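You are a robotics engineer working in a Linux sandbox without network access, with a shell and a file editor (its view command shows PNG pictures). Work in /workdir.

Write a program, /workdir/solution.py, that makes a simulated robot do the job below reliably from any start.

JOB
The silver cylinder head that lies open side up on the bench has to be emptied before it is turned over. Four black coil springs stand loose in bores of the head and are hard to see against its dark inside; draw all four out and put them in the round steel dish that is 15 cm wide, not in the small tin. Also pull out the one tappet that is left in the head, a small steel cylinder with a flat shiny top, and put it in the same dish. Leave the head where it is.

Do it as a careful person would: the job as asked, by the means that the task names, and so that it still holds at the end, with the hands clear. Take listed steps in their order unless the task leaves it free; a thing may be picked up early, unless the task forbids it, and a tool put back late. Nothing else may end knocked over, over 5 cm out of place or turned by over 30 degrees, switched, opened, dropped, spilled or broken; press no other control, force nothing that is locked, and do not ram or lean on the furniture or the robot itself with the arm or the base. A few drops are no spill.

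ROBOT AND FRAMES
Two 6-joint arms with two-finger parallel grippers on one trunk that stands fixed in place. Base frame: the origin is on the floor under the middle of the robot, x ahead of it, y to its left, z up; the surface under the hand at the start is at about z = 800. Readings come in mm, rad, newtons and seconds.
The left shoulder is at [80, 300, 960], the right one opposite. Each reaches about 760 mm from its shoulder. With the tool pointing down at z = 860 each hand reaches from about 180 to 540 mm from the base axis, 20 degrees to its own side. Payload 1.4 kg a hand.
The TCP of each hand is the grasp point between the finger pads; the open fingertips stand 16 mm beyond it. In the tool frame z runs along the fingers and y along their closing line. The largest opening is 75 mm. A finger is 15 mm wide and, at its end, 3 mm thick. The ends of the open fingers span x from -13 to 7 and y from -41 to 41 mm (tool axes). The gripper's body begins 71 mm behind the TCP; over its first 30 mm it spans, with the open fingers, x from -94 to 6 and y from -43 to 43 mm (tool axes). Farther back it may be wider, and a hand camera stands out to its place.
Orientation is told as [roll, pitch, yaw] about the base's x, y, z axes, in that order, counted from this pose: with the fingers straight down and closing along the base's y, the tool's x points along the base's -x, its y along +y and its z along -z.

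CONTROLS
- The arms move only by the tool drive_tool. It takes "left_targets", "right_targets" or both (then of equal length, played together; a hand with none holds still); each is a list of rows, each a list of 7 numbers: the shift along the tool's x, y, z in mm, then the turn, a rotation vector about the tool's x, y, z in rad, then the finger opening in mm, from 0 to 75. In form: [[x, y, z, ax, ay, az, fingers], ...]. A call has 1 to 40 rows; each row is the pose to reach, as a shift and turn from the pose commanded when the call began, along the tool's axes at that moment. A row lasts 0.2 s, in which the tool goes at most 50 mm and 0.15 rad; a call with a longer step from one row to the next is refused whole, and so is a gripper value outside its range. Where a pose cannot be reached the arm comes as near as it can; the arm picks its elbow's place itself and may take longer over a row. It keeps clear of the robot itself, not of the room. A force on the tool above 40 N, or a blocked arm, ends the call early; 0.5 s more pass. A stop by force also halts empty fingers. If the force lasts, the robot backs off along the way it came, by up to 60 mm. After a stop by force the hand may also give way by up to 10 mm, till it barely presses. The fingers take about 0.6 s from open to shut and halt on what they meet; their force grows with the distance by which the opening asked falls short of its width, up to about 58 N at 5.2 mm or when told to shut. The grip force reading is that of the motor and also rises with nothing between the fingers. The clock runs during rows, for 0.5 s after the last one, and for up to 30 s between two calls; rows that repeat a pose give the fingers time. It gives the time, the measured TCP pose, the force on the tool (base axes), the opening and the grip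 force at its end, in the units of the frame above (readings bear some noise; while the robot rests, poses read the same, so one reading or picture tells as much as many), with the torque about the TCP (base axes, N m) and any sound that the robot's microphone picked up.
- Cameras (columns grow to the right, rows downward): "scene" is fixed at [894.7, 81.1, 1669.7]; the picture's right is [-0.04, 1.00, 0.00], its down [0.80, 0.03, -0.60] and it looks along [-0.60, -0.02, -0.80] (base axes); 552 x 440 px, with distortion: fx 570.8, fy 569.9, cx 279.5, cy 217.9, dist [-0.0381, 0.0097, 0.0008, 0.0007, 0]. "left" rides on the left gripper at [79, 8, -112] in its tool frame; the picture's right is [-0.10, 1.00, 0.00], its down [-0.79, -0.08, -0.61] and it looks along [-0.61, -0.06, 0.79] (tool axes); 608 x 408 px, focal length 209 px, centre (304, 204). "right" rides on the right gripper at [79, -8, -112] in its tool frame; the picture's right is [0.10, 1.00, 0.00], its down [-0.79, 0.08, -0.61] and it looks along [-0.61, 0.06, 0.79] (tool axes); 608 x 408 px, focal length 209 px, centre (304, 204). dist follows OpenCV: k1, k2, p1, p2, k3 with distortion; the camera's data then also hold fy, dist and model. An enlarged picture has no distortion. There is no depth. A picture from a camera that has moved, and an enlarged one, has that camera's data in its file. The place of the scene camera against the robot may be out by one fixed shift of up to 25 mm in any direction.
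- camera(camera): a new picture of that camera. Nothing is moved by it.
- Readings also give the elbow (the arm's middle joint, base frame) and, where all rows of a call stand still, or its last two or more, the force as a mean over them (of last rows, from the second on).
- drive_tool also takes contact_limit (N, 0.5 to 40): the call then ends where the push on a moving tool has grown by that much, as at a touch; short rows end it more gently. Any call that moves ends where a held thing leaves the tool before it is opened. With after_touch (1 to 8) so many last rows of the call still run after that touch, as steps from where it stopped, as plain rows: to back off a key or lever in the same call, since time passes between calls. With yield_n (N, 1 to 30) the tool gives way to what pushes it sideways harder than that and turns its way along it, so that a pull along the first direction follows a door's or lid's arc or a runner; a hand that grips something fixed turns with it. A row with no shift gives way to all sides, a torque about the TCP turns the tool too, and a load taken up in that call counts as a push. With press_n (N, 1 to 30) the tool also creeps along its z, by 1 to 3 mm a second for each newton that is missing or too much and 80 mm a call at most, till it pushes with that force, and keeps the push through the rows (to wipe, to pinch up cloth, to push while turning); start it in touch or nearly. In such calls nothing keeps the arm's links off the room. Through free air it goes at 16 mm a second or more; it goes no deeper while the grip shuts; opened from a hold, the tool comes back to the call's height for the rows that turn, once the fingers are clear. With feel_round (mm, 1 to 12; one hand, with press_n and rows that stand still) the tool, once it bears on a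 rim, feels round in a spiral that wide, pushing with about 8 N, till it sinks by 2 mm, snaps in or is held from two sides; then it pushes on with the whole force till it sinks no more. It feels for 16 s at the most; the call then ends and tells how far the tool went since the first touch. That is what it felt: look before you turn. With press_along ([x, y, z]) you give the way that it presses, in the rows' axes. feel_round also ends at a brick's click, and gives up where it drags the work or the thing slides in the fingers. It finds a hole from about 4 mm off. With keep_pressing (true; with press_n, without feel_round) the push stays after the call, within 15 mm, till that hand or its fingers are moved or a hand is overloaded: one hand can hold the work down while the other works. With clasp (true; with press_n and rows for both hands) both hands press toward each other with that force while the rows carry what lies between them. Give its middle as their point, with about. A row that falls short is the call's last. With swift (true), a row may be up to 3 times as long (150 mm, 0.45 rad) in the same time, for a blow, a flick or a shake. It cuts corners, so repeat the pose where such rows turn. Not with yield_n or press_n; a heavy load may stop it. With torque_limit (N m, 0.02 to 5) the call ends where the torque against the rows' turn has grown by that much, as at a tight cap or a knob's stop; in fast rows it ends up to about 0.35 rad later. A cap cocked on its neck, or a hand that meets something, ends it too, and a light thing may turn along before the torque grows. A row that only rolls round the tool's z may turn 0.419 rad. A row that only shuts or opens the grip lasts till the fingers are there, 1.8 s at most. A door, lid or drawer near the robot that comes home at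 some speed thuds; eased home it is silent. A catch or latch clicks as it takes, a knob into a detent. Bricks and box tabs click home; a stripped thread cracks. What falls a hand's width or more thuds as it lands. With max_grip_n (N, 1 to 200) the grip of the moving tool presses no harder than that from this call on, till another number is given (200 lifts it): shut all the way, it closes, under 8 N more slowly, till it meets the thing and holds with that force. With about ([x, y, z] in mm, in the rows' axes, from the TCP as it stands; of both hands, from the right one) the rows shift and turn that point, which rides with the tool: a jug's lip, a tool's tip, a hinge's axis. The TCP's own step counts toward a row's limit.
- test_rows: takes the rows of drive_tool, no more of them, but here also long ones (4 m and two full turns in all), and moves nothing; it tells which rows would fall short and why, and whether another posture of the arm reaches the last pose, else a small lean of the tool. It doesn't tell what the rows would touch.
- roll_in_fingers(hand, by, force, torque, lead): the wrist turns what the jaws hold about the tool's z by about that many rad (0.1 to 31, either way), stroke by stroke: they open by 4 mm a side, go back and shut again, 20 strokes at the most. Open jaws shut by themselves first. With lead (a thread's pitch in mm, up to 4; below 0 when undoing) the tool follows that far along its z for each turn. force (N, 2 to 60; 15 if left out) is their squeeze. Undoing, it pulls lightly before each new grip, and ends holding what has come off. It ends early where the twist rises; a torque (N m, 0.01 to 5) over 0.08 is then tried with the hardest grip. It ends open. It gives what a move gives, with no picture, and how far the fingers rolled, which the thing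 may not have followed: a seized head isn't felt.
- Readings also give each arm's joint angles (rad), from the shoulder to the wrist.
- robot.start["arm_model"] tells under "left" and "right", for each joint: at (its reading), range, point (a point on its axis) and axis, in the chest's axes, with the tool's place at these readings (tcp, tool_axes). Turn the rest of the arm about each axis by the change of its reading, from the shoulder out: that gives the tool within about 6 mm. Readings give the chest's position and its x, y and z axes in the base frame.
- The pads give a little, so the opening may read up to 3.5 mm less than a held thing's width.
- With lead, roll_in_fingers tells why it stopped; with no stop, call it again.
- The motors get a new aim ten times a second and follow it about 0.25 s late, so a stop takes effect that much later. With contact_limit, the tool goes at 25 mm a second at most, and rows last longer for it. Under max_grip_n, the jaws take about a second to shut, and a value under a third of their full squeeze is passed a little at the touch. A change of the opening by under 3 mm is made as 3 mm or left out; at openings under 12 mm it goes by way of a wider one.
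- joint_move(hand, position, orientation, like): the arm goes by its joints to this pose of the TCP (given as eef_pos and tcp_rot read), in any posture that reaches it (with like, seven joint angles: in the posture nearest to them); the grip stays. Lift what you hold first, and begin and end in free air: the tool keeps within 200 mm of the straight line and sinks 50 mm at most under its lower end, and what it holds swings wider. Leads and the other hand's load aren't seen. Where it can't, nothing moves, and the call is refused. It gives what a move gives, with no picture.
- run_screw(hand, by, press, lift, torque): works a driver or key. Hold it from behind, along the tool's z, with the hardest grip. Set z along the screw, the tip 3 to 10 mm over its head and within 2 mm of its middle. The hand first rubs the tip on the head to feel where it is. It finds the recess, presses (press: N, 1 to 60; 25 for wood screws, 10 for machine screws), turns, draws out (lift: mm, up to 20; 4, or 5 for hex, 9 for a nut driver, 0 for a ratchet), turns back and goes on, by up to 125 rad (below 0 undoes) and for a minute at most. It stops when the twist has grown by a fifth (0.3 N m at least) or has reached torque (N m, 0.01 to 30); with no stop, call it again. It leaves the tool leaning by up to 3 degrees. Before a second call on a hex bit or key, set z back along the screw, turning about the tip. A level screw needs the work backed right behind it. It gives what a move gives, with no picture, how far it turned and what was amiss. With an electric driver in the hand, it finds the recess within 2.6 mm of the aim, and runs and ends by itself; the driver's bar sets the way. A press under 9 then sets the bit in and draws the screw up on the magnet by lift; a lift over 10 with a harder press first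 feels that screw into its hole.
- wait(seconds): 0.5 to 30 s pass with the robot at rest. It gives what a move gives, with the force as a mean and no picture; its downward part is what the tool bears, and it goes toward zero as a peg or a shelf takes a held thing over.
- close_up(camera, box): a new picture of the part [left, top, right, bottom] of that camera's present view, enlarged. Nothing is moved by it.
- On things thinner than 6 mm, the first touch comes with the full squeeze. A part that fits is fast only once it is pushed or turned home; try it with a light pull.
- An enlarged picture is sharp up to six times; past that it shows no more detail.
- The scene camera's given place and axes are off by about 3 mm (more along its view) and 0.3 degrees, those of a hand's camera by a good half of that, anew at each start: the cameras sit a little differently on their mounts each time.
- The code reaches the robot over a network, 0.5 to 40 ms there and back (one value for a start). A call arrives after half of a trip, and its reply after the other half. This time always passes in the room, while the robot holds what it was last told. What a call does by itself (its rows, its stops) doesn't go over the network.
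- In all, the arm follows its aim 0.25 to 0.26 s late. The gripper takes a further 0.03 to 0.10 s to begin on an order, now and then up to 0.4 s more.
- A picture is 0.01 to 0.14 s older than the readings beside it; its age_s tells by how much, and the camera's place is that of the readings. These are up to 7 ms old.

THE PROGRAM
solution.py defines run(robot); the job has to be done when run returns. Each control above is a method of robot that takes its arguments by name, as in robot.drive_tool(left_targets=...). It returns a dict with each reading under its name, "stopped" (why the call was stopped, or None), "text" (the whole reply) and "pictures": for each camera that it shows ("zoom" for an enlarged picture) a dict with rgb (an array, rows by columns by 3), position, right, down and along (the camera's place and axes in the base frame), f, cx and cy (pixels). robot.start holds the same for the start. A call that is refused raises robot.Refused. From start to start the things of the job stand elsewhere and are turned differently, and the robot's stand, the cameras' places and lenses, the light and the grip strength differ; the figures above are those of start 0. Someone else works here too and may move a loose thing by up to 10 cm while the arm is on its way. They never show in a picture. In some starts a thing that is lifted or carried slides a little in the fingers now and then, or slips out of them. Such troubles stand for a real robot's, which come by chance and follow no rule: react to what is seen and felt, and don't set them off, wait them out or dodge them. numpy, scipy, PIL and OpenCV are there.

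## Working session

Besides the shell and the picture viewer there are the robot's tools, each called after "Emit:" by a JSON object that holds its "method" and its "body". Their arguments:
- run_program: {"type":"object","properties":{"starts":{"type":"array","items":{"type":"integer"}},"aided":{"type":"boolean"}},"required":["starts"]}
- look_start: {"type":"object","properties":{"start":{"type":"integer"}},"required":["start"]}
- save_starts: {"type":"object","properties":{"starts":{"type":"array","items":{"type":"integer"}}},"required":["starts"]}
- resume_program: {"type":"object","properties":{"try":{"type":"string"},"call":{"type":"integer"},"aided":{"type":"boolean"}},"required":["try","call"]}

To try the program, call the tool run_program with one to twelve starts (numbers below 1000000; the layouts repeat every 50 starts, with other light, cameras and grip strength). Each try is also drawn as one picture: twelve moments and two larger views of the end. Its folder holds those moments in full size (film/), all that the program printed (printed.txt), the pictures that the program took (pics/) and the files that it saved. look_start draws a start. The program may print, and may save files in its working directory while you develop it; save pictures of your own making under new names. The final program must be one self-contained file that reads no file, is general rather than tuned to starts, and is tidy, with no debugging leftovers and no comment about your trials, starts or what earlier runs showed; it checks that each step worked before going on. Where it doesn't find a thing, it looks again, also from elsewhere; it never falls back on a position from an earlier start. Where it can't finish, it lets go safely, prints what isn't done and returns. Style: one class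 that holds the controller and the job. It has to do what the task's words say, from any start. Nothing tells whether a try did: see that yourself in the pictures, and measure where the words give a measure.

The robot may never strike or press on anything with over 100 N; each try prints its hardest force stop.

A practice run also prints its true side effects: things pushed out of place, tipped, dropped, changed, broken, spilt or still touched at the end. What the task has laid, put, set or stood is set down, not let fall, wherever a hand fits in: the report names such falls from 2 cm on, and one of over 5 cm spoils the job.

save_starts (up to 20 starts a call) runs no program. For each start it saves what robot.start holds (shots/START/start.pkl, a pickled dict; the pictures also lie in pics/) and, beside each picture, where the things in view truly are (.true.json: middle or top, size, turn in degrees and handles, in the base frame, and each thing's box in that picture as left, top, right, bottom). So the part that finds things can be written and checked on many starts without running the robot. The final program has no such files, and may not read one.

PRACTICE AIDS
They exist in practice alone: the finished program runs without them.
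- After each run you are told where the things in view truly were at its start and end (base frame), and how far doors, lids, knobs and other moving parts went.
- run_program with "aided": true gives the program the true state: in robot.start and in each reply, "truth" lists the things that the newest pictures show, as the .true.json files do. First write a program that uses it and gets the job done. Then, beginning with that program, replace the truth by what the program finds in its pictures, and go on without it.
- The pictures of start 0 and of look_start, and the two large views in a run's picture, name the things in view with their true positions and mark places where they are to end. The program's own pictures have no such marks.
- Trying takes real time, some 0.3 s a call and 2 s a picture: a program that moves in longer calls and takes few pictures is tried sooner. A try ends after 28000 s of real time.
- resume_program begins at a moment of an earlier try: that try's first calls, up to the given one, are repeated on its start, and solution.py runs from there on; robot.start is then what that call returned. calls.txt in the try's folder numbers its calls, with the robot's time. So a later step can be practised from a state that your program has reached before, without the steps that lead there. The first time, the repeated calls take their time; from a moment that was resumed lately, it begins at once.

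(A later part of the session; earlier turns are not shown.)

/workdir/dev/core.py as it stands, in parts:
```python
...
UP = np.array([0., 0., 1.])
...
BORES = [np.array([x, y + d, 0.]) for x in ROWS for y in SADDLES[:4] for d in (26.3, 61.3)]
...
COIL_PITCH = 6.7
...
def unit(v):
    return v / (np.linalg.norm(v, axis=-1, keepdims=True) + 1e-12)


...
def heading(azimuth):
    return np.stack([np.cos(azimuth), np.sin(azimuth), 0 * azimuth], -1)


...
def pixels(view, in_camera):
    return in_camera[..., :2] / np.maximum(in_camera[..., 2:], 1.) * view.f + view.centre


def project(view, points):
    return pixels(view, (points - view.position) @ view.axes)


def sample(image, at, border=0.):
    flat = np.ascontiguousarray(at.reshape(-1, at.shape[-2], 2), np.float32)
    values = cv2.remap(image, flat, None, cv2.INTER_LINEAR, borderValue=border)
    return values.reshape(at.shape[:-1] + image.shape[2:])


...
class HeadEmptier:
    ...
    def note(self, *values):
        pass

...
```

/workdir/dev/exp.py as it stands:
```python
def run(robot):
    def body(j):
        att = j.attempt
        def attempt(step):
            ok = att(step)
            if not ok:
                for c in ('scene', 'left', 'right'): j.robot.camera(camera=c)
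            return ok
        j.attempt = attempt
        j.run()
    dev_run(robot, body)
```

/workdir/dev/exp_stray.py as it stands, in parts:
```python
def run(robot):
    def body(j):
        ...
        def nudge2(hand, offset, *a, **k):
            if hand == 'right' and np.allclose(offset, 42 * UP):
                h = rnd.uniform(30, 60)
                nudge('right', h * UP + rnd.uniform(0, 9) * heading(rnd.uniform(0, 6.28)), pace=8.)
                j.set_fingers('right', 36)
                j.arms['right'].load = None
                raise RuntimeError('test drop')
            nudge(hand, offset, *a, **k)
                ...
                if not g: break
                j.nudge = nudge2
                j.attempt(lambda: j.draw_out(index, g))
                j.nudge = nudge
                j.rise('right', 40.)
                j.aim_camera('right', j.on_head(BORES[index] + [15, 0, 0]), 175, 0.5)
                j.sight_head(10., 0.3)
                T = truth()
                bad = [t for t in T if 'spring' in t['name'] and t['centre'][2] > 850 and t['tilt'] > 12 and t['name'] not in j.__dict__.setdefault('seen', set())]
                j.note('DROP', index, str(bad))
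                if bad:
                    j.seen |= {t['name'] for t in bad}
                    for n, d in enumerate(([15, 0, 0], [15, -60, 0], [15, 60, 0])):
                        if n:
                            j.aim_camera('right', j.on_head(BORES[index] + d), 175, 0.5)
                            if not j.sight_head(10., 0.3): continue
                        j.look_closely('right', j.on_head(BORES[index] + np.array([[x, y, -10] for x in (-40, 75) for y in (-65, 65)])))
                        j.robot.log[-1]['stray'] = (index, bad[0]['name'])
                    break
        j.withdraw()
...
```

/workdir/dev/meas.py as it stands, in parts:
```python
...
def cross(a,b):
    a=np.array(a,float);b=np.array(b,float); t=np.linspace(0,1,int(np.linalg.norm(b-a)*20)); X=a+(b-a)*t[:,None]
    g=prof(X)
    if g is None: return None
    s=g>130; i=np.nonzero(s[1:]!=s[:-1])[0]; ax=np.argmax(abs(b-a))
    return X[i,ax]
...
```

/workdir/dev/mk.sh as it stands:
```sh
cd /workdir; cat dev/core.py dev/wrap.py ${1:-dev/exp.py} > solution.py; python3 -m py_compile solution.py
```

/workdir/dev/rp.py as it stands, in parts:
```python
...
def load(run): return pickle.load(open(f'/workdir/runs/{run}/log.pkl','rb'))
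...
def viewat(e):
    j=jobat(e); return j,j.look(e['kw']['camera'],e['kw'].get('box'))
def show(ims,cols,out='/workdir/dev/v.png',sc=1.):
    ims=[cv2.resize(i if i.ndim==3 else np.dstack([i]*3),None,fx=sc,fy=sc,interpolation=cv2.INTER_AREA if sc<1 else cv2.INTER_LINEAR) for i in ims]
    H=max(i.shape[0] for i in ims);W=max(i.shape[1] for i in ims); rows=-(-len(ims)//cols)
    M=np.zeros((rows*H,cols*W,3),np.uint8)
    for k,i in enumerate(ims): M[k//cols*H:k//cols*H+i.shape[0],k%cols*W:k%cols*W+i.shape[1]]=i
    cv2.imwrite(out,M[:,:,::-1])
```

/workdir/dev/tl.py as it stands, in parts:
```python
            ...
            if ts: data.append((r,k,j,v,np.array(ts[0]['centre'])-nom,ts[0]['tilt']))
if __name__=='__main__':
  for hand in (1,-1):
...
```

Emit:
{"method": "run_program", "body": {"starts": [181,182,183,184,200,201,202,203], "aided": true}}

```text
start 181: the program ran to its end; ended at 236 s after 182 calls; force stops 0; side effects: spring was dropped, not set down; valve spring was let fall 3 cm into its place; valve spring was let fall 4 cm into its place; valve spring was let fall 5 cm into its place; picture: runs/029_start181/film.png
truly, at the start (base frame, mm): valve spring middle [533.0, -246.0, 916.0], turned -90.0 degrees; spring dish top [615.0, 220.0, 814.0], turned -171.0 degrees; valve spring middle [533.0, -192.0, 916.0], turned -90.0 degrees; valve spring middle [533.0, -158.0, 916.0], turned -90.0 degrees; valve spring middle [533.0, -106.0, 916.0], turned -90.0 degrees; number one tappet middle [532.0, -71.0, 907.0], turned -90.0 degrees; twin-cam cylinder head middle [538.0, -220.0, 880.0], turned -90.0 degrees; spring dish middle [615.0, 220.0, 821.0], turned -171.0 degrees
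truly, at the end (base frame, mm): valve spring middle [521.0, -252.0, 930.0], turned -90.0 degrees; spring dish top [615.0, 220.0, 814.0], turned -171.0 degrees; valve spring middle [533.0, -192.0, 916.0], turned -90.0 degrees; valve spring middle [530.0, -158.0, 916.0], turned -122.0 degrees; valve spring middle [513.0, -101.0, 927.0], turned -2.0 degrees; number one tappet middle [532.0, -71.0, 907.0], turned -90.0 degrees; twin-cam cylinder head middle [538.0, -220.0, 880.0], turned -90.0 degrees; spring dish middle [615.0, 220.0, 821.0], turned -171.0 degrees
truly, parts that move: flywheel turns from 0 (shut) to 360 (open) degrees: -0 at the start, -0 to -0 on the way, -0 at the end
Setback: test drop
Setback: test drop
Setback: test drop
Setback: test drop
Setback: test drop
Setback: test drop
Setback: test drop

start 182: the program ran to its end; ended at 248 s after 178 calls; force stops 0; side effects: valve spring was let fall 4 cm into its place; valve spring was let fall 4 cm into its place; valve spring was let fall 3 cm into its place; picture: runs/029_start182/film.png
truly, at the start (base frame, mm): valve spring middle [483.0, -196.0, 916.0], turned -90.0 degrees; spring dish top [621.0, 241.0, 814.0], turned -67.0 degrees; valve spring middle [483.0, -142.0, 916.0], turned -90.0 degrees; valve spring middle [483.0, -108.0, 916.0], turned -90.0 degrees; valve spring middle [483.0, -56.0, 916.0], turned -90.0 degrees; number one tappet middle [482.0, -21.0, 907.0], turned -90.0 degrees; spring dish middle [621.0, 241.0, 821.0], turned -67.0 degrees; twin-cam cylinder head middle [488.0, -170.0, 880.0], turned -90.0 degrees; cotton rag middle [751.0, 557.0, 817.0], its own corners [[822.0, 660.0, 801.0], [843.0, 517.0, 801.0], [763.0, 592.0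, 847.0], [615.0, 662.0, 801.0]], 23% lying open
truly, at the end (base frame, mm): valve spring middle [473.0, -199.0, 919.0], turned -81.0 degrees; spring dish top [621.0, 241.0, 814.0], turned -67.0 degrees; valve spring middle [483.0, -142.0, 916.0], turned -90.0 degrees; valve spring middle [474.0, -111.0, 919.0], turned -83.0 degrees; valve spring middle [490.0, -53.0, 918.0], turned -82.0 degrees; number one tappet middle [482.0, -21.0, 907.0], turned -90.0 degrees; twin-cam cylinder head middle [488.0, -170.0, 880.0], turned -90.0 degrees; spring dish middle [621.0, 241.0, 821.0], turned -67.0 degrees; stripped engine middle [858.0, -428.0, 1102.0], turned -115.0 degrees
truly, parts that move: flywheel turns from 0 (shut) to 360 (open) degrees: -0 at the start, -0 to -0 on the way, -0 at the end
Setback: test drop
Setback: test drop
Setback: test drop
Setback: test drop
Setback: test drop
Setback: the fingers did not get hold of a spring
Setback: the fingers did not get hold of a spring

start 183: the program ran to its end; ended at 240 s after 184 calls; force stops 0; side effects: valve spring was let fall 4 cm into its place; valve spring was let fall 4 cm into its place; valve spring was let fall 5 cm into its place; picture: runs/029_start183/film.png
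truly, at the start (base frame, mm): valve spring middle [533.0, -196.0, 916.0], turned -90.0 degrees; spring dish top [636.0, 295.0, 814.0], turned -132.0 degrees; valve spring middle [533.0, -142.0, 916.0], turned -90.0 degrees; valve spring middle [533.0, -108.0, 916.0], turned -90.0 degrees; valve spring middle [533.0, -56.0, 916.0], turned -90.0 degrees; number one tappet middle [532.0, -21.0, 907.0], turned -90.0 degrees; twin-cam cylinder head middle [538.0, -170.0, 880.0], turned -90.0 degrees; spring dish middle [636.0, 295.0, 821.0], turned -132.0 degrees
truly, at the end (base frame, mm): valve spring middle [541.0, -195.0, 918.0], turned -57.0 degrees; spring dish top [636.0, 295.0, 814.0], turned -132.0 degrees; valve spring middle [533.0, -142.0, 916.0], turned -90.0 degrees; valve spring middle [533.0, -108.0, 916.0], turned -112.0 degrees; valve spring middle [541.0, -56.0, 920.0], turned -88.0 degrees; number one tappet middle [532.0, -21.0, 907.0], turned -90.0 degrees; twin-cam cylinder head middle [538.0, -170.0, 880.0], turned -90.0 degrees; spring dish middle [636.0, 295.0, 821.0], turned -132.0 degrees
truly, parts that move: flywheel turns from 0 (shut) to 360 (open) degrees: -0 at the start, -0 to -0 on the way, -0 at the end
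Setback: test drop
Setback: test drop
Setback: the fingers did not get hold of a spring
Setback: test drop
Setback: test drop
Setback: test drop
Setback: the fingers did not get hold of a spring

start 184: the program ran to its end; ended at 245 s after 183 calls; force stops 0; side effects: spring was dropped, not set down; valve spring was let fall 5 cm into its place; valve spring was let fall 4 cm into its place; valve spring was let fall 6 cm into its place; picture: runs/029_start184/film.png
truly, at the start (base frame, mm): valve spring middle [533.0, -196.0, 916.0], turned -90.0 degrees; spring dish top [475.0, 242.0, 814.0], turned -1.0 degrees; valve spring middle [533.0, -142.0, 916.0], turned -90.0 degrees; valve spring middle [533.0, -108.0, 916.0], turned -90.0 degrees; valve spring middle [533.0, -56.0, 916.0], turned -90.0 degrees; number one tappet middle [532.0, -21.0, 907.0], turned -90.0 degrees; spring dish middle [475.0, 242.0, 821.0], turned -1.0 degrees; twin-cam cylinder head middle [538.0, -170.0, 880.0], turned -90.0 degrees
truly, at the end (base frame, mm): valve spring middle [568.0, -189.0, 905.0], turned -49.0 degrees; spring dish top [475.0, 242.0, 814.0], turned -1.0 degrees; valve spring middle [533.0, -142.0, 916.0], turned -90.0 degrees; valve spring middle [570.0, -101.0, 908.0], turned -117.0 degrees; valve spring middle [541.0, -56.0, 920.0], turned -103.0 degrees; number one tappet middle [532.0, -21.0, 907.0], turned -90.0 degrees; spring dish middle [475.0, 242.0, 821.0], turned -1.0 degrees; twin-cam cylinder head middle [538.0, -170.0, 880.0], turned -90.0 degrees
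truly, parts that move: flywheel turns from 0 (shut) to 360 (open) degrees: -0 at the start, -0 to -0 on the way, -0 at the end
Setback: test drop
Setback: test drop
Setback: test drop
Setback: test drop
Setback: test drop
Setback: test drop
Setback: the fingers did not get hold of a spring

start 200: the program ran to its end; ended at 246 s after 186 calls; force stops 0; side effects: spring was dropped, not set down; spring was dropped, not set down; valve spring was let fall 5 cm into its place; valve spring was let fall 5 cm into its place; valve spring was let fall 4 cm into its place; picture: runs/029_start200/film.png
truly, at the start (base frame, mm): valve spring middle [533.0, -146.0, 916.0], turned -90.0 degrees; spring dish top [497.0, 301.0, 814.0], turned 178.0 degrees; valve spring middle [533.0, -92.0, 916.0], turned -90.0 degrees; valve spring middle [533.0, -58.0, 916.0], turned -90.0 degrees; valve spring middle [533.0, -6.0, 916.0], turned -90.0 degrees; number one tappet middle [532.0, 29.0, 907.0], turned -90.0 degrees; spring dish middle [497.0, 301.0, 821.0], turned 178.0 degrees; twin-cam cylinder head middle [538.0, -120.0, 880.0], turned -90.0 degrees
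truly, at the end (base frame, mm): valve spring middle [541.0, -145.0, 918.0], turned -53.0 degrees; spring dish top [497.0, 301.0, 814.0], turned 178.0 degrees; valve spring middle [533.0, -92.0, 916.0], turned -89.0 degrees; valve spring middle [540.0, -56.0, 919.0], turned -81.0 degrees; valve spring middle [538.0, 0.0, 919.0], turned -86.0 degrees; number one tappet middle [532.0, 29.0, 907.0], turned -90.0 degrees; spring dish middle [497.0, 301.0, 821.0], turned 178.0 degrees; twin-cam cylinder head middle [538.0, -120.0, 880.0], turned -90.0 degrees
truly, parts that move: flywheel turns from 0 (shut) to 360 (open) degrees: -0 at the start, -0 to -0 on the way, -0 at the end
Setback: test drop
Setback: test drop
Setback: test drop
Setback: test drop
Setback: test drop
Setback: test drop
Setback: test drop

start 201: the program ran to its end; ended at 229 s after 179 calls; force stops 0; side effects: valve spring was let fall 5 cm into its place; valve spring was let fall 5 cm into its place; valve spring was let fall 5 cm into its place; picture: runs/029_start201/film.png
truly, at the start (base frame, mm): valve spring middle [583.0, -196.0, 916.0], turned -90.0 degrees; spring dish top [597.0, 214.0, 814.0], turned 25.0 degrees; valve spring middle [583.0, -142.0, 916.0], turned -90.0 degrees; valve spring middle [583.0, -108.0, 916.0], turned -90.0 degrees; valve spring middle [583.0, -56.0, 916.0], turned -90.0 degrees; number one tappet middle [582.0, -21.0, 907.0], turned -90.0 degrees; spring dish middle [597.0, 214.0, 821.0], turned 25.0 degrees; twin-cam cylinder head middle [588.0, -170.0, 880.0], turned -90.0 degrees
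truly, at the end (base frame, mm): valve spring middle [560.0, -199.0, 919.0], turned -180.0 degrees; spring dish top [597.0, 214.0, 814.0], turned 25.0 degrees; valve spring middle [583.0, -142.0, 916.0], turned -90.0 degrees; valve spring middle [574.0, -107.0, 919.0], turned -123.0 degrees; valve spring middle [576.0, -50.0, 919.0], turned -138.0 degrees; number one tappet middle [582.0, -21.0, 907.0], turned -90.0 degrees; spring dish middle [597.0, 214.0, 821.0], turned 25.0 degrees; twin-cam cylinder head middle [588.0, -170.0, 880.0], turned -90.0 degrees
truly, parts that move: flywheel turns from 0 (shut) to 360 (open) degrees: -0 at the start, -0 to -0 on the way, -0 at the end
Setback: test drop
Setback: test drop
Setback: test drop
Setback: test drop
Setback: test drop
Setback: the fingers did not get hold of a spring
Setback: the fingers did not get hold of a spring

start 202: the program ran to its end; ended at 240 s after 177 calls; force stops 0; side effects: valve spring was let fall 2 cm into its place; valve spring was let fall 4 cm into its place; picture: runs/029_start202/film.png
truly, at the start (base frame, mm): valve spring middle [533.0, -246.0, 916.0], turned -90.0 degrees; spring dish top [531.0, 214.0, 814.0], turned -143.0 degrees; valve spring middle [533.0, -192.0, 916.0], turned -90.0 degrees; valve spring middle [533.0, -158.0, 916.0], turned -90.0 degrees; valve spring middle [533.0, -106.0, 916.0], turned -90.0 degrees; number one tappet middle [532.0, -71.0, 907.0], turned -90.0 degrees; spring dish middle [531.0, 214.0, 821.0], turned -143.0 degrees; twin-cam cylinder head middle [538.0, -220.0, 880.0], turned -90.0 degrees
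truly, at the end (base frame, mm): valve spring middle [523.0, -249.0, 919.0], turned -85.0 degrees; spring dish top [531.0, 214.0, 814.0], turned -143.0 degrees; valve spring middle [533.0, -192.0, 916.0], turned -90.0 degrees; valve spring middle [541.0, -161.0, 919.0], turned -101.0 degrees; valve spring middle [542.0, -106.0, 919.0], turned -83.0 degrees; number one tappet middle [532.0, -71.0, 907.0], turned -90.0 degrees; twin-cam cylinder head middle [538.0, -220.0, 880.0], turned -90.0 degrees; spring dish middle [531.0, 214.0, 821.0], turned -143.0 degrees
truly, parts that move: flywheel turns from 0 (shut) to 360 (open) degrees: -0 at the start, -0 to -0 on the way, -0 at the end
Setback: test drop
Setback: test drop
Setback: the fingers did not get hold of a spring
Setback: the fingers did not get hold of a spring
Setback: test drop
Setback: the fingers did not get hold of a spring
Setback: the fingers did not get hold of a spring

start 203: the program ran to its end; ended at 265 s after 198 calls; force stops 0; side effects: spring was dropped, not set down; valve spring was let fall 5 cm into its place; valve spring was let fall 3 cm into its place; valve spring was let fall 4 cm into its place; picture: runs/029_start203/film.png
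truly, at the start (base frame, mm): valve spring middle [533.0, -196.0, 916.0], turned -90.0 degrees; spring dish top [497.0, 199.0, 814.0], turned -34.0 degrees; valve spring middle [533.0, -142.0, 916.0], turned -90.0 degrees; valve spring middle [533.0, -108.0, 916.0], turned -90.0 degrees; valve spring middle [533.0, -56.0, 916.0], turned -90.0 degrees; number one tappet middle [532.0, -21.0, 907.0], turned -90.0 degrees; spring dish middle [497.0, 199.0, 821.0], turned -34.0 degrees; twin-cam cylinder head middle [538.0, -170.0, 880.0], turned -90.0 degrees
truly, at the end (base frame, mm): valve spring middle [525.0, -201.0, 918.0], turned -89.0 degrees; spring dish top [497.0, 199.0, 814.0], turned -34.0 degrees; valve spring middle [533.0, -142.0, 916.0], turned -90.0 degrees; valve spring middle [532.0, -101.0, 922.0], turned -94.0 degrees; valve spring middle [541.0, -58.0, 920.0], turned -77.0 degrees; number one tappet middle [532.0, -21.0, 907.0], turned -90.0 degrees; spring dish middle [497.0, 199.0, 821.0], turned -34.0 degrees; twin-cam cylinder head middle [538.0, -170.0, 880.0], turned -90.0 degrees
truly, parts that move: flywheel turns from 0 (shut) to 360 (open) degrees: -0 at the start, -0 to -0 on the way, -0 at the end
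Setback: test drop
Setback: test drop
Setback: test drop
Setback: test drop
Setback: the fingers did not get hold of a spring
Setback: test drop
Setback: the fingers did not get hold of a spring
Setback: the fingers did not get hold of a spring
```

```bash
cd /workdir && cd dev && python3 - <<'EOF'
from rp import *
import glob
ims=[]
for f in sorted(glob.glob('/workdir/runs/029_*')):
    L=load(f.split('/')[-1])
    T=[t for e in L[-40:] for t in e['reply'].get('truth',[])]
    S=[e for e in L if 'stray' in e]
    last=[e for e in L if e['call']=='camera'][-1]
    h=[np.array(t['centre']) for t in last['reply']['truth'] if 'cylinder head' in t['name']][0]
    print(f[-8:],len(S),[((np.array(t['centre'])-h+[5,0,-50]).astype(int).tolist(),t['tilt']) for t in last['reply']['truth'] if 'valve spring' in t['name']])
    for e in S: ims.append((255*(e['pics']['zoom']['rgb']/255.)**.6).astype(np.uint8))
show(ims[:18],3,sc=.7)
EOF
```

```text
start181 3 [([-12, -32, 0], 0), ([0, 28, -14], 0), ([-3, 62, -14], 0), ([-20, 119, -3], 60)]
start182 3 [([-10, -29, -11], 42), ([0, 28, -14], 0), ([-9, 59, -11], 37), ([7, 117, -12], 51)]
start183 3 [([8, -25, -12], 65), ([0, 28, -14], 0), ([0, 62, -14], 0), ([8, 114, -10], 52)]
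start184 3 [([35, -19, -25], 134), ([0, 28, -14], 0), ([37, 69, -22], 124), ([8, 114, -10], 69)]
start200 3 [([8, -25, -12], 62), ([0, 28, -14], 0), ([7, 64, -11], 41), ([5, 120, -11], 38)]
start201 3 [([-23, -29, -11], 89), ([0, 28, -14], 0), ([-9, 63, -11], 54), ([-7, 120, -11], 35)]
start202 3 [([-10, -29, -11], 45), ([0, 28, -14], 0), ([8, 59, -11], 58), ([9, 114, -11], 74)]
start203 3 [([-8, -31, -12], 42), ([0, 28, -14], 0), ([-1, 69, -8], 43), ([8, 112, -10], 90)]
```

View /workdir/dev/v.png

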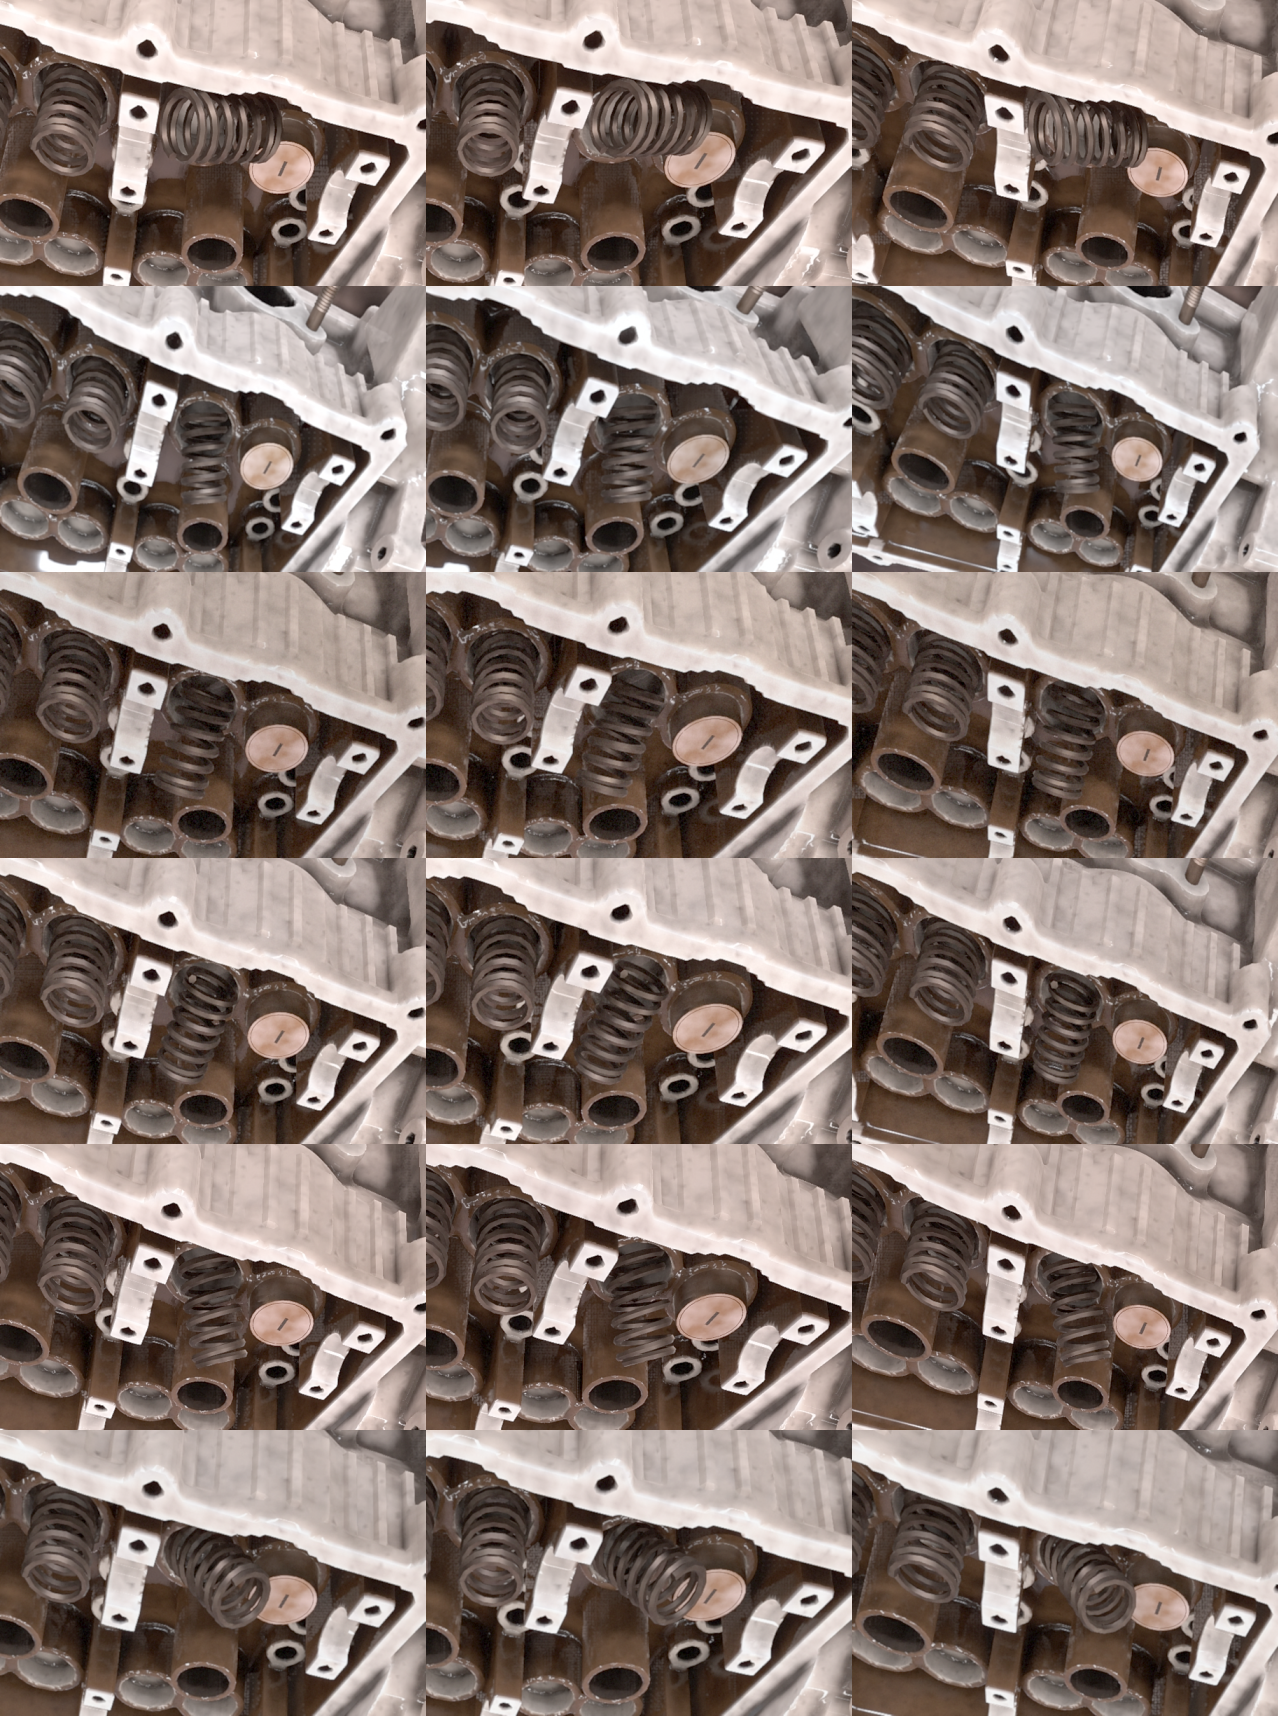

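```bash
cd /workdir && python3 - <<'EOF'
s=open('dev/exp_stray.py').read()
a=s.index("                bad = [t"); b=s.index("                    for n, d in")
s=s[:a]+'''                h = [np.array(t['centre']) for t in robot.start['truth'] if 'cylinder head' in t['name']][0] + [-5, 0, 50]
                T = sorted([t for t in T if 'spring' in t['name']], key=lambda t: np.linalg.norm(np.array(t['centre']) - h - BORES[index] - [0, 0, -14]) + 100 * (index == 5 and abs(t['centre'][1] - h[1] - 28) < 3 and t['tilt'] < 8))
                bad = [t for t in T[:1] if 12 < t['tilt'] < 168 or t['centre'][2] > 921]
                j.note('DROP', index, str(bad))
                if bad:
'''+s[b:]
s=s.replace("(index, bad[0]['name'])","(index, np.array(bad[0]['centre']) - h, bad[0]['tilt'])").replace("rnd.uniform(0, 9)","rnd.uniform(4, 16)").replace("rnd.uniform(30, 60)","rnd.uniform(38, 70)")
open('dev/exp_stray.py','w').write(s)
EOF
bash dev/mk.sh dev/exp_stray.py
```

```text
(no output)
```

Emit:
{"method": "run_program", "body": {"starts": [204,205,206,207,208,209,210,211], "aided": true}}

```text
start 204: the program ran to its end; ended at 229 s after 185 calls; force stops 0; side effects: spring was dropped, not set down; spring was dropped, not set down; valve spring was let fall 6 cm into its place; valve spring was let fall 4 cm into its place; valve spring was let fall 7 cm into its place; picture: runs/030_start204/film.png
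truly, at the start (base frame, mm): valve spring middle [533.0, -196.0, 916.0], turned -90.0 degrees; spring dish top [601.0, 281.0, 814.0], turned 20.0 degrees; valve spring middle [533.0, -142.0, 916.0], turned -90.0 degrees; valve spring middle [533.0, -108.0, 916.0], turned -90.0 degrees; valve spring middle [533.0, -56.0, 916.0], turned -90.0 degrees; number one tappet middle [532.0, -21.0, 907.0], turned -90.0 degrees; spring dish middle [601.0, 281.0, 821.0], turned 20.0 degrees; twin-cam cylinder head middle [538.0, -170.0, 880.0], turned -90.0 degrees
truly, at the end (base frame, mm): valve spring middle [542.0, -197.0, 919.0], turned -99.0 degrees; spring dish top [601.0, 281.0, 814.0], turned 20.0 degrees; valve spring middle [533.0, -142.0, 916.0], turned -90.0 degrees; valve spring middle [511.0, -102.0, 929.0], turned -91.0 degrees; valve spring middle [526.0, -48.0, 919.0], turned -45.0 degrees; number one tappet middle [532.0, -21.0, 907.0], turned -90.0 degrees; twin-cam cylinder head middle [538.0, -170.0, 880.0], turned -90.0 degrees; spring dish middle [601.0, 281.0, 821.0], turned 20.0 degrees
truly, parts that move: flywheel turns from 0 (shut) to 360 (open) degrees: -0 at the start, -0 to -0 on the way, -0 at the end
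Setback: test drop
Setback: test drop
Setback: test drop
Setback: test drop
Setback: test drop
Setback: test drop

start 205: the program ran to its end; ended at 211 s after 165 calls; force stops 0; side effects: spring was dropped, not set down; spring was dropped, not set down; valve spring was let fall 5 cm into its place; valve spring was let fall 6 cm into its place; valve spring was let fall 4 cm into its place; picture: runs/030_start205/film.png
truly, at the start (base frame, mm): valve spring middle [533.0, -146.0, 916.0], turned -90.0 degrees; spring dish top [523.0, 295.0, 814.0], turned -174.0 degrees; valve spring middle [533.0, -92.0, 916.0], turned -90.0 degrees; valve spring middle [533.0, -58.0, 916.0], turned -90.0 degrees; valve spring middle [533.0, -6.0, 916.0], turned -90.0 degrees; number one tappet middle [532.0, 29.0, 907.0], turned -90.0 degrees; spring dish middle [523.0, 295.0, 821.0], turned -174.0 degrees; twin-cam cylinder head middle [538.0, -120.0, 880.0], turned -90.0 degrees
truly, at the end (base frame, mm): valve spring middle [524.0, -144.0, 918.0], turned -90.0 degrees; spring dish top [523.0, 295.0, 814.0], turned -174.0 degrees; valve spring middle [533.0, -92.0, 916.0], turned -89.0 degrees; valve spring middle [542.0, -60.0, 919.0], turned -96.0 degrees; valve spring middle [524.0, -8.0, 919.0], turned -83.0 degrees; number one tappet middle [532.0, 29.0, 907.0], turned -90.0 degrees; spring dish middle [523.0, 295.0, 821.0], turned -174.0 degrees; twin-cam cylinder head middle [538.0, -120.0, 880.0], turned -90.0 degrees
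truly, parts that move: flywheel turns from 0 (shut) to 360 (open) degrees: -0 at the start, -0 to -0 on the way, -0 at the end
Setback: test drop
Setback: test drop
Setback: test drop
Setback: test drop
Setback: test drop

start 206: the program ran to its end; ended at 162 s after 122 calls; force stops 0; side effects: valve spring was let fall 3 cm into its place; valve spring was let fall 5 cm into its place; valve spring was let fall 5 cm into its place; picture: runs/030_start206/film.png
truly, at the start (base frame, mm): valve spring middle [583.0, -146.0, 916.0], turned -90.0 degrees; spring dish top [702.0, 303.0, 814.0], turned -22.0 degrees; valve spring middle [583.0, -92.0, 916.0], turned -90.0 degrees; valve spring middle [583.0, -58.0, 916.0], turned -90.0 degrees; valve spring middle [583.0, -6.0, 916.0], turned -90.0 degrees; number one tappet middle [582.0, 29.0, 907.0], turned -90.0 degrees; twin-cam cylinder head middle [588.0, -120.0, 880.0], turned -90.0 degrees; spring dish middle [702.0, 303.0, 821.0], turned -22.0 degrees
truly, at the end (base frame, mm): valve spring middle [584.0, -155.0, 918.0], turned -90.0 degrees; spring dish top [702.0, 303.0, 814.0], turned -22.0 degrees; valve spring middle [583.0, -92.0, 916.0], turned -90.0 degrees; valve spring middle [590.0, -56.0, 918.0], turned -81.0 degrees; valve spring middle [589.0, 1.0, 919.0], turned -72.0 degrees; number one tappet middle [582.0, 29.0, 907.0], turned -90.0 degrees; twin-cam cylinder head middle [588.0, -120.0, 880.0], turned -90.0 degrees; spring dish middle [702.0, 303.0, 821.0], turned -22.0 degrees
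truly, parts that move: flywheel turns from 0 (shut) to 360 (open) degrees: -0 at the start, -0 to -0 on the way, -0 at the end
Setback: test drop
Setback: test drop
Setback: test drop

start 207: the program ran to its end; ended at 206 s after 164 calls; force stops 0; side effects: spring was dropped, not set down; valve spring was let fall 3 cm into its place; valve spring was let fall 4 cm into its place; valve spring was let fall 6 cm into its place; picture: runs/030_start207/film.png
truly, at the start (base frame, mm): valve spring middle [533.0, -246.0, 916.0], turned -90.0 degrees; spring dish top [536.0, 162.0, 814.0], turned -65.0 degrees; valve spring middle [533.0, -192.0, 916.0], turned -90.0 degrees; valve spring middle [533.0, -158.0, 916.0], turned -90.0 degrees; valve spring middle [533.0, -106.0, 916.0], turned -90.0 degrees; number one tappet middle [532.0, -71.0, 907.0], turned -90.0 degrees; twin-cam cylinder head middle [538.0, -220.0, 880.0], turned -90.0 degrees; spring dish middle [536.0, 162.0, 821.0], turned -65.0 degrees
truly, at the end (base frame, mm): valve spring middle [524.0, -247.0, 918.0], turned -91.0 degrees; spring dish top [536.0, 162.0, 814.0], turned -65.0 degrees; valve spring middle [533.0, -192.0, 916.0], turned -90.0 degrees; valve spring middle [524.0, -162.0, 918.0], turned -80.0 degrees; valve spring middle [524.0, -109.0, 919.0], turned -87.0 degrees; number one tappet middle [532.0, -71.0, 907.0], turned -90.0 degrees; twin-cam cylinder head middle [538.0, -220.0, 880.0], turned -90.0 degrees; spring dish middle [536.0, 162.0, 821.0], turned -65.0 degrees
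truly, parts that move: flywheel turns from 0 (shut) to 360 (open) degrees: -0 at the start, -0 to -0 on the way, -0 at the end
Setback: test drop
Setback: test drop
Setback: test drop
Setback: test drop
Setback: test drop

start 208: the program ran to its end; ended at 181 s after 142 calls; force stops 0; side effects: valve spring was let fall 5 cm into its place; valve spring was let fall 5 cm into its place; picture: runs/030_start208/film.png
truly, at the start (base frame, mm): valve spring middle [533.0, -246.0, 916.0], turned -90.0 degrees; spring dish top [473.0, 205.0, 814.0], turned -169.0 degrees; valve spring middle [533.0, -192.0, 916.0], turned -90.0 degrees; valve spring middle [533.0, -158.0, 916.0], turned -90.0 degrees; valve spring middle [533.0, -106.0, 916.0], turned -90.0 degrees; number one tappet middle [532.0, -71.0, 907.0], turned -90.0 degrees; spring dish middle [473.0, 205.0, 821.0], turned -169.0 degrees; twin-cam cylinder head middle [538.0, -220.0, 880.0], turned -90.0 degrees
truly, at the end (base frame, mm): valve spring middle [524.0, -252.0, 918.0], turned -55.0 degrees; spring dish top [473.0, 205.0, 814.0], turned -169.0 degrees; valve spring middle [533.0, -192.0, 916.0], turned -90.0 degrees; valve spring middle [540.0, -157.0, 919.0], turned -93.0 degrees; valve spring middle [512.0, -114.0, 929.0], turned -89.0 degrees; number one tappet middle [532.0, -71.0, 907.0], turned -90.0 degrees; twin-cam cylinder head middle [538.0, -220.0, 880.0], turned -90.0 degrees; spring dish middle [473.0, 205.0, 821.0], turned -169.0 degrees
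truly, parts that move: flywheel turns from 0 (shut) to 360 (open) degrees: -0 at the start, -0 to -0 on the way, -0 at the end
Setback: test drop
Setback: test drop
Setback: test drop
Setback: test drop

start 209: the program ran to its end; ended at 159 s after 120 calls; force stops 0; side effects: spring was dropped, not set down; spring was dropped, not set down; valve spring was let fall 5 cm into its place; valve spring was let fall 3 cm into its place; valve spring was let fall 6 cm into its place; picture: runs/030_start209/film.png
truly, at the start (base frame, mm): valve spring middle [533.0, -296.0, 916.0], turned -90.0 degrees; spring dish top [652.0, 179.0, 814.0], turned -64.0 degrees; valve spring middle [533.0, -242.0, 916.0], turned -90.0 degrees; valve spring middle [533.0, -208.0, 916.0], turned -90.0 degrees; valve spring middle [533.0, -156.0, 916.0], turned -90.0 degrees; number one tappet middle [532.0, -121.0, 907.0], turned -90.0 degrees; twin-cam cylinder head middle [538.0, -270.0, 880.0], turned -90.0 degrees; spring dish middle [652.0, 179.0, 821.0], turned -64.0 degrees; cotton rag middle [801.0, 457.0, 817.0], its own corners [[872.0, 560.0, 801.0], [893.0, 417.0, 801.0], [813.0, 492.0, 847.0], [665.0, 562.0, 801.0]], 23% lying open
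truly, at the end (base frame, mm): valve spring middle [528.0, -304.0, 918.0], turned -122.0 degrees; spring dish top [652.0, 179.0, 814.0], turned -64.0 degrees; valve spring middle [533.0, -242.0, 916.0], turned -90.0 degrees; valve spring middle [541.0, -210.0, 919.0], turned -101.0 degrees; valve spring middle [541.0, -158.0, 919.0], turned -94.0 degrees; number one tappet middle [532.0, -121.0, 907.0], turned -90.0 degrees; twin-cam cylinder head middle [538.0, -270.0, 880.0], turned -90.0 degrees; spring dish middle [652.0, 179.0, 821.0], turned -64.0 degrees
truly, parts that move: flywheel turns from 0 (shut) to 360 (open) degrees: -0 at the start, -0 to -0 on the way, -0 at the end
Setback: test drop
Setback: test drop
Setback: test drop

start 210: the program ran to its end; ended at 236 s after 186 calls; force stops 0; side effects: spring was dropped, not set down; valve spring was let fall 4 cm into its place; valve spring was let fall 5 cm into its place; valve spring was let fall 4 cm into its place; picture: runs/030_start210/film.png
truly, at the start (base frame, mm): valve spring middle [583.0, -196.0, 916.0], turned -90.0 degrees; spring dish top [553.0, 284.0, 814.0], turned -125.0 degrees; valve spring middle [583.0, -142.0, 916.0], turned -90.0 degrees; valve spring middle [583.0, -108.0, 916.0], turned -90.0 degrees; valve spring middle [583.0, -56.0, 916.0], turned -90.0 degrees; number one tappet middle [582.0, -21.0, 907.0], turned -90.0 degrees; spring dish middle [553.0, 284.0, 821.0], turned -125.0 degrees; twin-cam cylinder head middle [588.0, -170.0, 880.0], turned -90.0 degrees
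truly, at the end (base frame, mm): valve spring middle [570.0, -200.0, 930.0], turned -47.0 degrees; spring dish top [553.0, 284.0, 814.0], turned -125.0 degrees; valve spring middle [583.0, -142.0, 916.0], turned -90.0 degrees; valve spring middle [591.0, -109.0, 919.0], turned -92.0 degrees; valve spring middle [574.0, -51.0, 919.0], turned -108.0 degrees; number one tappet middle [582.0, -21.0, 907.0], turned -90.0 degrees; spring dish middle [553.0, 284.0, 821.0], turned -125.0 degrees; twin-cam cylinder head middle [588.0, -170.0, 880.0], turned -90.0 degrees
truly, parts that move: flywheel turns from 0 (shut) to 360 (open) degrees: -0 at the start, -0 to -0 on the way, -0 at the end
Setback: test drop
Setback: test drop
Setback: test drop
Setback: test drop
Setback: test drop
Setback: test drop

start 211: the program ran to its end; ended at 194 s after 146 calls; force stops 0; side effects: spring was dropped, not set down; valve spring was let fall 4 cm into its place; valve spring was let fall 5 cm into its place; picture: runs/030_start211/film.png
truly, at the start (base frame, mm): valve spring middle [483.0, -246.0, 916.0], turned -90.0 degrees; spring dish top [485.0, 157.0, 814.0], turned 13.0 degrees; valve spring middle [483.0, -192.0, 916.0], turned -90.0 degrees; valve spring middle [483.0, -158.0, 916.0], turned -90.0 degrees; valve spring middle [483.0, -106.0, 916.0], turned -90.0 degrees; number one tappet middle [482.0, -71.0, 907.0], turned -90.0 degrees; spring dish middle [485.0, 157.0, 821.0], turned 13.0 degrees; twin-cam cylinder head middle [488.0, -220.0, 880.0], turned -90.0 degrees; cotton rag middle [751.0, 507.0, 817.0], its own corners [[822.0, 610.0, 801.0], [843.0, 467.0, 801.0], [763.0, 542.0, 847.0], [615.0, 612.0, 801.0]],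 23% lying open
truly, at the end (base frame, mm): valve spring middle [490.0, -244.0, 919.0], turned -88.0 degrees; spring dish top [485.0, 157.0, 814.0], turned 13.0 degrees; valve spring middle [483.0, -193.0, 916.0], turned -90.0 degrees; valve spring middle [483.0, -171.0, 930.0], turned -90.0 degrees; valve spring middle [489.0, -99.0, 919.0], turned -72.0 degrees; number one tappet middle [482.0, -71.0, 907.0], turned -90.0 degrees; twin-cam cylinder head middle [488.0, -220.0, 880.0], turned -90.0 degrees; spring dish middle [485.0, 157.0, 821.0], turned 13.0 degrees
truly, parts that move: flywheel turns from 0 (shut) to 360 (open) degrees: -0 at the start, -0 to -0 on the way, -0 at the end
Setback: test drop
Setback: test drop
Setback: test drop
Setback: test drop
```

```bash
cd /workdir/dev && cat > st.py <<'EOF'
from rp import *
import glob,os
def cases():
    if os.path.exists('strays.pkl'): return pickle.load(open('strays.pkl','rb'))
    out=[]
    for f in sorted(glob.glob('/workdir/runs/029_*')+glob.glob('/workdir/runs/030_*')):
        L=load(f.split('/')[-1]); G={}
        h=[np.array(t['centre']) for e in L if e['call']=='camera' for t in e['reply']['truth'] if 'cylinder head' in t['name']][0]+[-5,0,50]
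        for e in L:
            if 'stray' in e:
                j,v=viewat(e); idx=e['stray'][0]
                v.position,v.axes=(v.position-j.head_origin)@j.head_axes,j.head_axes.T@v.axes
                T=[(np.array(t['centre'])-h,t['tilt']) for t in e['reply']['truth'] if 'valve spring' in t['name']]
                G.setdefault(idx,dict(run=f[-3:],index=idx,views=[],T=T))['views'].append(v)
        for g in G.values():
            T=sorted(g['T'],key=lambda t:np.linalg.norm(t[0]-BORES[g['index']]-[0,0,-14]))
            g['true']=T[0]; g['others']=[t[0] for t in T[1:]]; out.append(g)
    pickle.dump(out,open('strays.pkl','wb')); return out
def draw(v,middle,axis,col=(0,255,0)):
    im=(255*(v.rgb/255.)**.6).astype(np.uint8).copy()
    a=unit(np.cross(axis,[.3,.5,.8]));b=np.cross(axis,a);t=np.arange(25)[:,None]*np.pi/12
    for h in (-21.5,21.5): cv2.polylines(im,[project(v,middle+h*axis+11.4*(np.cos(t)*a+np.sin(t)*b)).round().astype(np.int32)],True,col if h>0 else (255,0,0),1)
    return im
if __name__=='__main__':
    for g in cases(): print(g['run'],g['index'],len(g['views']),g['true'][0]-BORES[g['index']],g['true'][1])
EOF
python3 st.py
cat > st2.py <<'EOF'
from st import *
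import time
def coil_maps(view):
    grey = cv2.GaussianBlur(np.log(view.grey + 15), (0, 0), 0.8)
    slope = np.dstack(np.gradient(grey)[::-1]) * (view.grey < 0.6 * np.percentile(view.grey, 90))[..., None]
    slope /= np.hypot(np.linalg.norm(slope, axis=2, keepdims=True), 0.04)
    stripes = np.clip(grey - cv2.GaussianBlur(grey, (0, 0), 6), -0.3, 0.3)
    return np.dstack([slope, stripes])
def coil_scores(view, maps, middles, axes, step):
    height, angle = (g.ravel() for g in np.meshgrid(np.arange(-19., 20, step), np.linspace(-1.3, 1.3, int(18/step))))
    side = unit(np.cross(axes, view.position - middles))
    frames = (np.stack([np.cross(side, axes), side, axes], 1) @ view.axes).astype(np.float32)
    o=((middles - view.position) @ view.axes)[:, None].astype(np.float32)
    at, onward = (pixels(view, o + (10.5 * heading(angle + s) + (height + s)[:, None] * UP).astype(np.float32) @ frames) for s in (0, 0.05))
    wire, seen = unit(onward - at), sample(maps, at)
    across, along = seen[...,0]*wire[...,1]-seen[...,1]*wire[...,0], (seen[..., :2] * wire).sum(2)
    wave = np.exp(1j * (2 * np.pi * height / COIL_PITCH - angle))
    return (np.abs(across) - P['al'] * np.abs(along)).mean(1) + P['w'] * np.abs(seen[..., 2] @ wave) / len(wave)
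P=dict(al=2.5,w=2.5)
def find(views,bore,others):
    random=np.random.default_rng(0); maps=[coil_maps(v) for v in views]
    g=np.hstack([bore+[5,0,-10]+random.normal(size=(12000,3))*[20,18,9],unit(random.normal(size=(12000,3)))])
    for step,scatter,keep in ((2.5,3.5,300),(2.5,2.5,150),(2,1.5,60),(1.5,1,30),(1.5,.5,10),(1.5,0,1)):
        g[:,3:]=unit(g[:,3:])
        s=sum(coil_scores(v,m,g[:,:3],g[:,3:],step) for v,m in zip(views,maps))/len(views)
        if len(others): s-=0.05*np.clip(24-cdist(g[:,:2],np.array(others)[:,:2]).min(1),0,None)
        best=g[np.argsort(-s)[:keep]]
        ch=np.repeat(best,2400//keep,0)
        g=np.vstack([best,ch+random.normal(size=ch.shape)*scatter*np.repeat([1,.05],3)])
    m,a=best[0,:3],best[0,3:]
    return m,a*np.sign(a[2]),s.max()
if __name__=='__main__':
    ims=[]
    for g in cases():
        t=time.time(); m,a,s=find(g['views'],BORES[g['index']],g['others'])
        e=m-g['true'][0]; tt=min(g['true'][1],180-g['true'][1])
        print(g['run'],g['index'],'err',e,'along %.1f across %.1f'%(e@a,np.linalg.norm(np.cross(e,a))),'tilt %d true %d'%(np.degrees(np.arccos(a[2])),tt),'s %.2f t %.1f'%(s,time.time()-t),flush=True)
        ims.append(draw(g['views'][0],m,a))
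    show(ims,6,sc=.45)
EOF
python3 st2.py
```

```text
181 6 3 [-20.    5.2  -3. ] 60
182 6 3 [  7.    3.2 -12. ] 51
183 6 3 [  8.    0.2 -10. ] 52
184 6 3 [  8.    0.2 -10. ] 69
200 6 3 [  5.    6.2 -11. ] 38
201 6 3 [ -7.    6.2 -11. ] 35
202 6 3 [  9.    0.2 -11. ] 74
203 6 3 [  8.   -1.8 -10. ] 90
204 6 3 [ -7.    8.2 -11. ] 56
204 5 3 [-22.    6.7  -1. ] 16
204 3 3 [  9.   -0.8 -11. ] 71
205 6 3 [ -9.   -1.8 -11. ] 54
205 5 3 [  9.   -1.3 -11. ] 68
205 3 3 [ -9.    2.2 -12. ] 47
206 6 3 [  6.    7.2 -11. ] 58
206 5 3 [  7.    2.7 -12. ] 50
206 3 3 [  1.   -8.8 -12. ] 42
207 6 3 [ -9.   -2.8 -11. ] 50
207 5 3 [ -9.   -3.3 -12. ] 53
207 3 3 [ -9.   -0.8 -12. ] 39
208 6 3 [-21.   -7.8  -1. ] 20
208 5 3 [  7.    1.7 -11. ] 50
208 3 3 [ -9.   -5.8 -12. ] 64
209 6 3 [  8.   -1.8 -11. ] 82
209 5 3 [  8.   -1.3 -11. ] 59
209 3 3 [ -5.   -7.8 -12. ] 59
210 6 3 [ -9.    5.2 -11. ] 78
210 5 3 [  8.   -0.3 -11. ] 80
210 3 3 [-13.   -3.8   0. ] 0
211 6 3 [  6.    7.2 -11. ] 62
211 5 3 [  0.  -12.3   0. ] 0
211 3 3 [  7.    2.2 -11. ] 49
181 6 err [-22.3  -1.2  -4.3] along 9.8 across 20.5 tilt 36 true 60 s 0.06 t 2.0
182 6 err [-33.8 -15.4 -22.7] along -0.5 across 43.5 tilt 30 true 51 s 0.06 t 2.0
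183 6 err [-40.   -5.3  -8.1] along 20.2 across 35.8 tilt 44 true 52 s 0.04 t 2.0
184 6 err [-44.9  -5.4  -1.8] along 28.3 across 35.4 tilt 40 true 69 s 0.06 t 2.1
200 6 err [-26.3  -5.  -19.5] along 3.2 across 33.0 tilt 43 true 38 s 0.06 t 1.8
201 6 err [-14.2  -8.4 -19.7] along -3.2 across 25.5 tilt 43 true 35 s 0.07 t 1.8
202 6 err [-56.5  -6.3  14.2] along 42.6 across 40.3 tilt 32 true 74 s 0.04 t 1.8
203 6 err [ 1.1 -0.3 -0.5] along -1.0 across 0.8 tilt 89 true 90 s 0.25 t 1.8
204 6 err [-40.3 -15.2  12.6] along 36.0 across 26.8 tilt 36 true 56 s 0.07 t 1.7
204 5 err [-21.9 -39.8 -20.1] along -26.7 across 41.9 tilt 79 true 16 s 0.05 t 1.9
204 3 err [-41.6 -41.6 -11.6] along 3.4 across 59.9 tilt 30 true 71 s 0.10 t 2.1
205 6 err [-12.9   7.1 -18.4] along -8.2 across 22.1 tilt 45 true 54 s 0.05 t 2.1
205 5 err [-40.8  14.7  -8.4] along 12.6 across 42.4 tilt 39 true 68 s 0.05 t 2.2
205 3 err [ 3.1 -0.4 -0.6] along -2.7 across 1.7 tilt 48 true 47 s 0.16 t 2.2
206 6 err [-47.   -3.5 -10.8] along -43.6 across 20.9 tilt 51 true 58 s 0.03 t 2.2
206 5 err [-43.6 -20.   -4.6] along 29.6 across 38.1 tilt 43 true 50 s 0.06 t 2.2
206 3 err [-41.3  10.   -8.6] along 20.0 across 38.5 tilt 40 true 42 s 0.05 t 2.1
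207 6 err [11.9 39.5 -4.8] along -22.1 across 35.2 tilt 38 true 50 s 0.21 t 2.1
207 5 err [-30.7  -0.1 -16.5] along -33.2 across 10.5 tilt 60 true 53 s 0.05 t 2.2
207 3 err [-5.4  0.5  5.1] along 7.3 across 1.6 tilt 36 true 39 s 0.27 t 2.1
208 6 err [-25.3  10.5 -16.8] along -28.2 across 15.5 tilt 65 true 20 s 0.04 t 2.2
208 5 err [-50.6  -4.6  -7.4] along -41.5 across 30.3 tilt 56 true 50 s 0.04 t 2.3
208 3 err [-40.2  14.8  17.6] along 38.2 across 26.2 tilt 33 true 64 s 0.05 t 2.1
209 6 err [-47.   -5.4 -12.5] along -45.9 across 17.0 tilt 58 true 82 s 0.05 t 2.0
209 5 err [-54.1   4.2  11.6] along 38.7 across 39.8 tilt 33 true 59 s 0.06 t 2.2
209 3 err [-32.5  19.   -1.7] along 15.9 across 34.1 tilt 29 true 59 s 0.10 t 2.1
210 6 err [-30.4  -6.1 -12.6] along -32.6 across 7.5 tilt 59 true 78 s 0.03 t 1.9
210 5 err [-45.9   7.4   0.2] along 27.5 across 37.5 tilt 41 true 80 s 0.08 t 2.4
210 3 err [-31.9   6.1  -2.2] along 16.3 across 28.1 tilt 37 true 0 s 0.05 t 2.2
211 6 err [-55.4  -4.9  -2.2] along -53.7 across 15.0 tilt 72 true 62 s 0.04 t 2.3
211 5 err [-37.5 -28.3 -18.5] along -9.3 across 49.6 tilt 20 true 0 s 0.06 t 2.4
211 3 err [-43.3 -44.7 -12.9] along -8.3 across 63.0 tilt 22 true 49 s 0.11 t 2.3
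```

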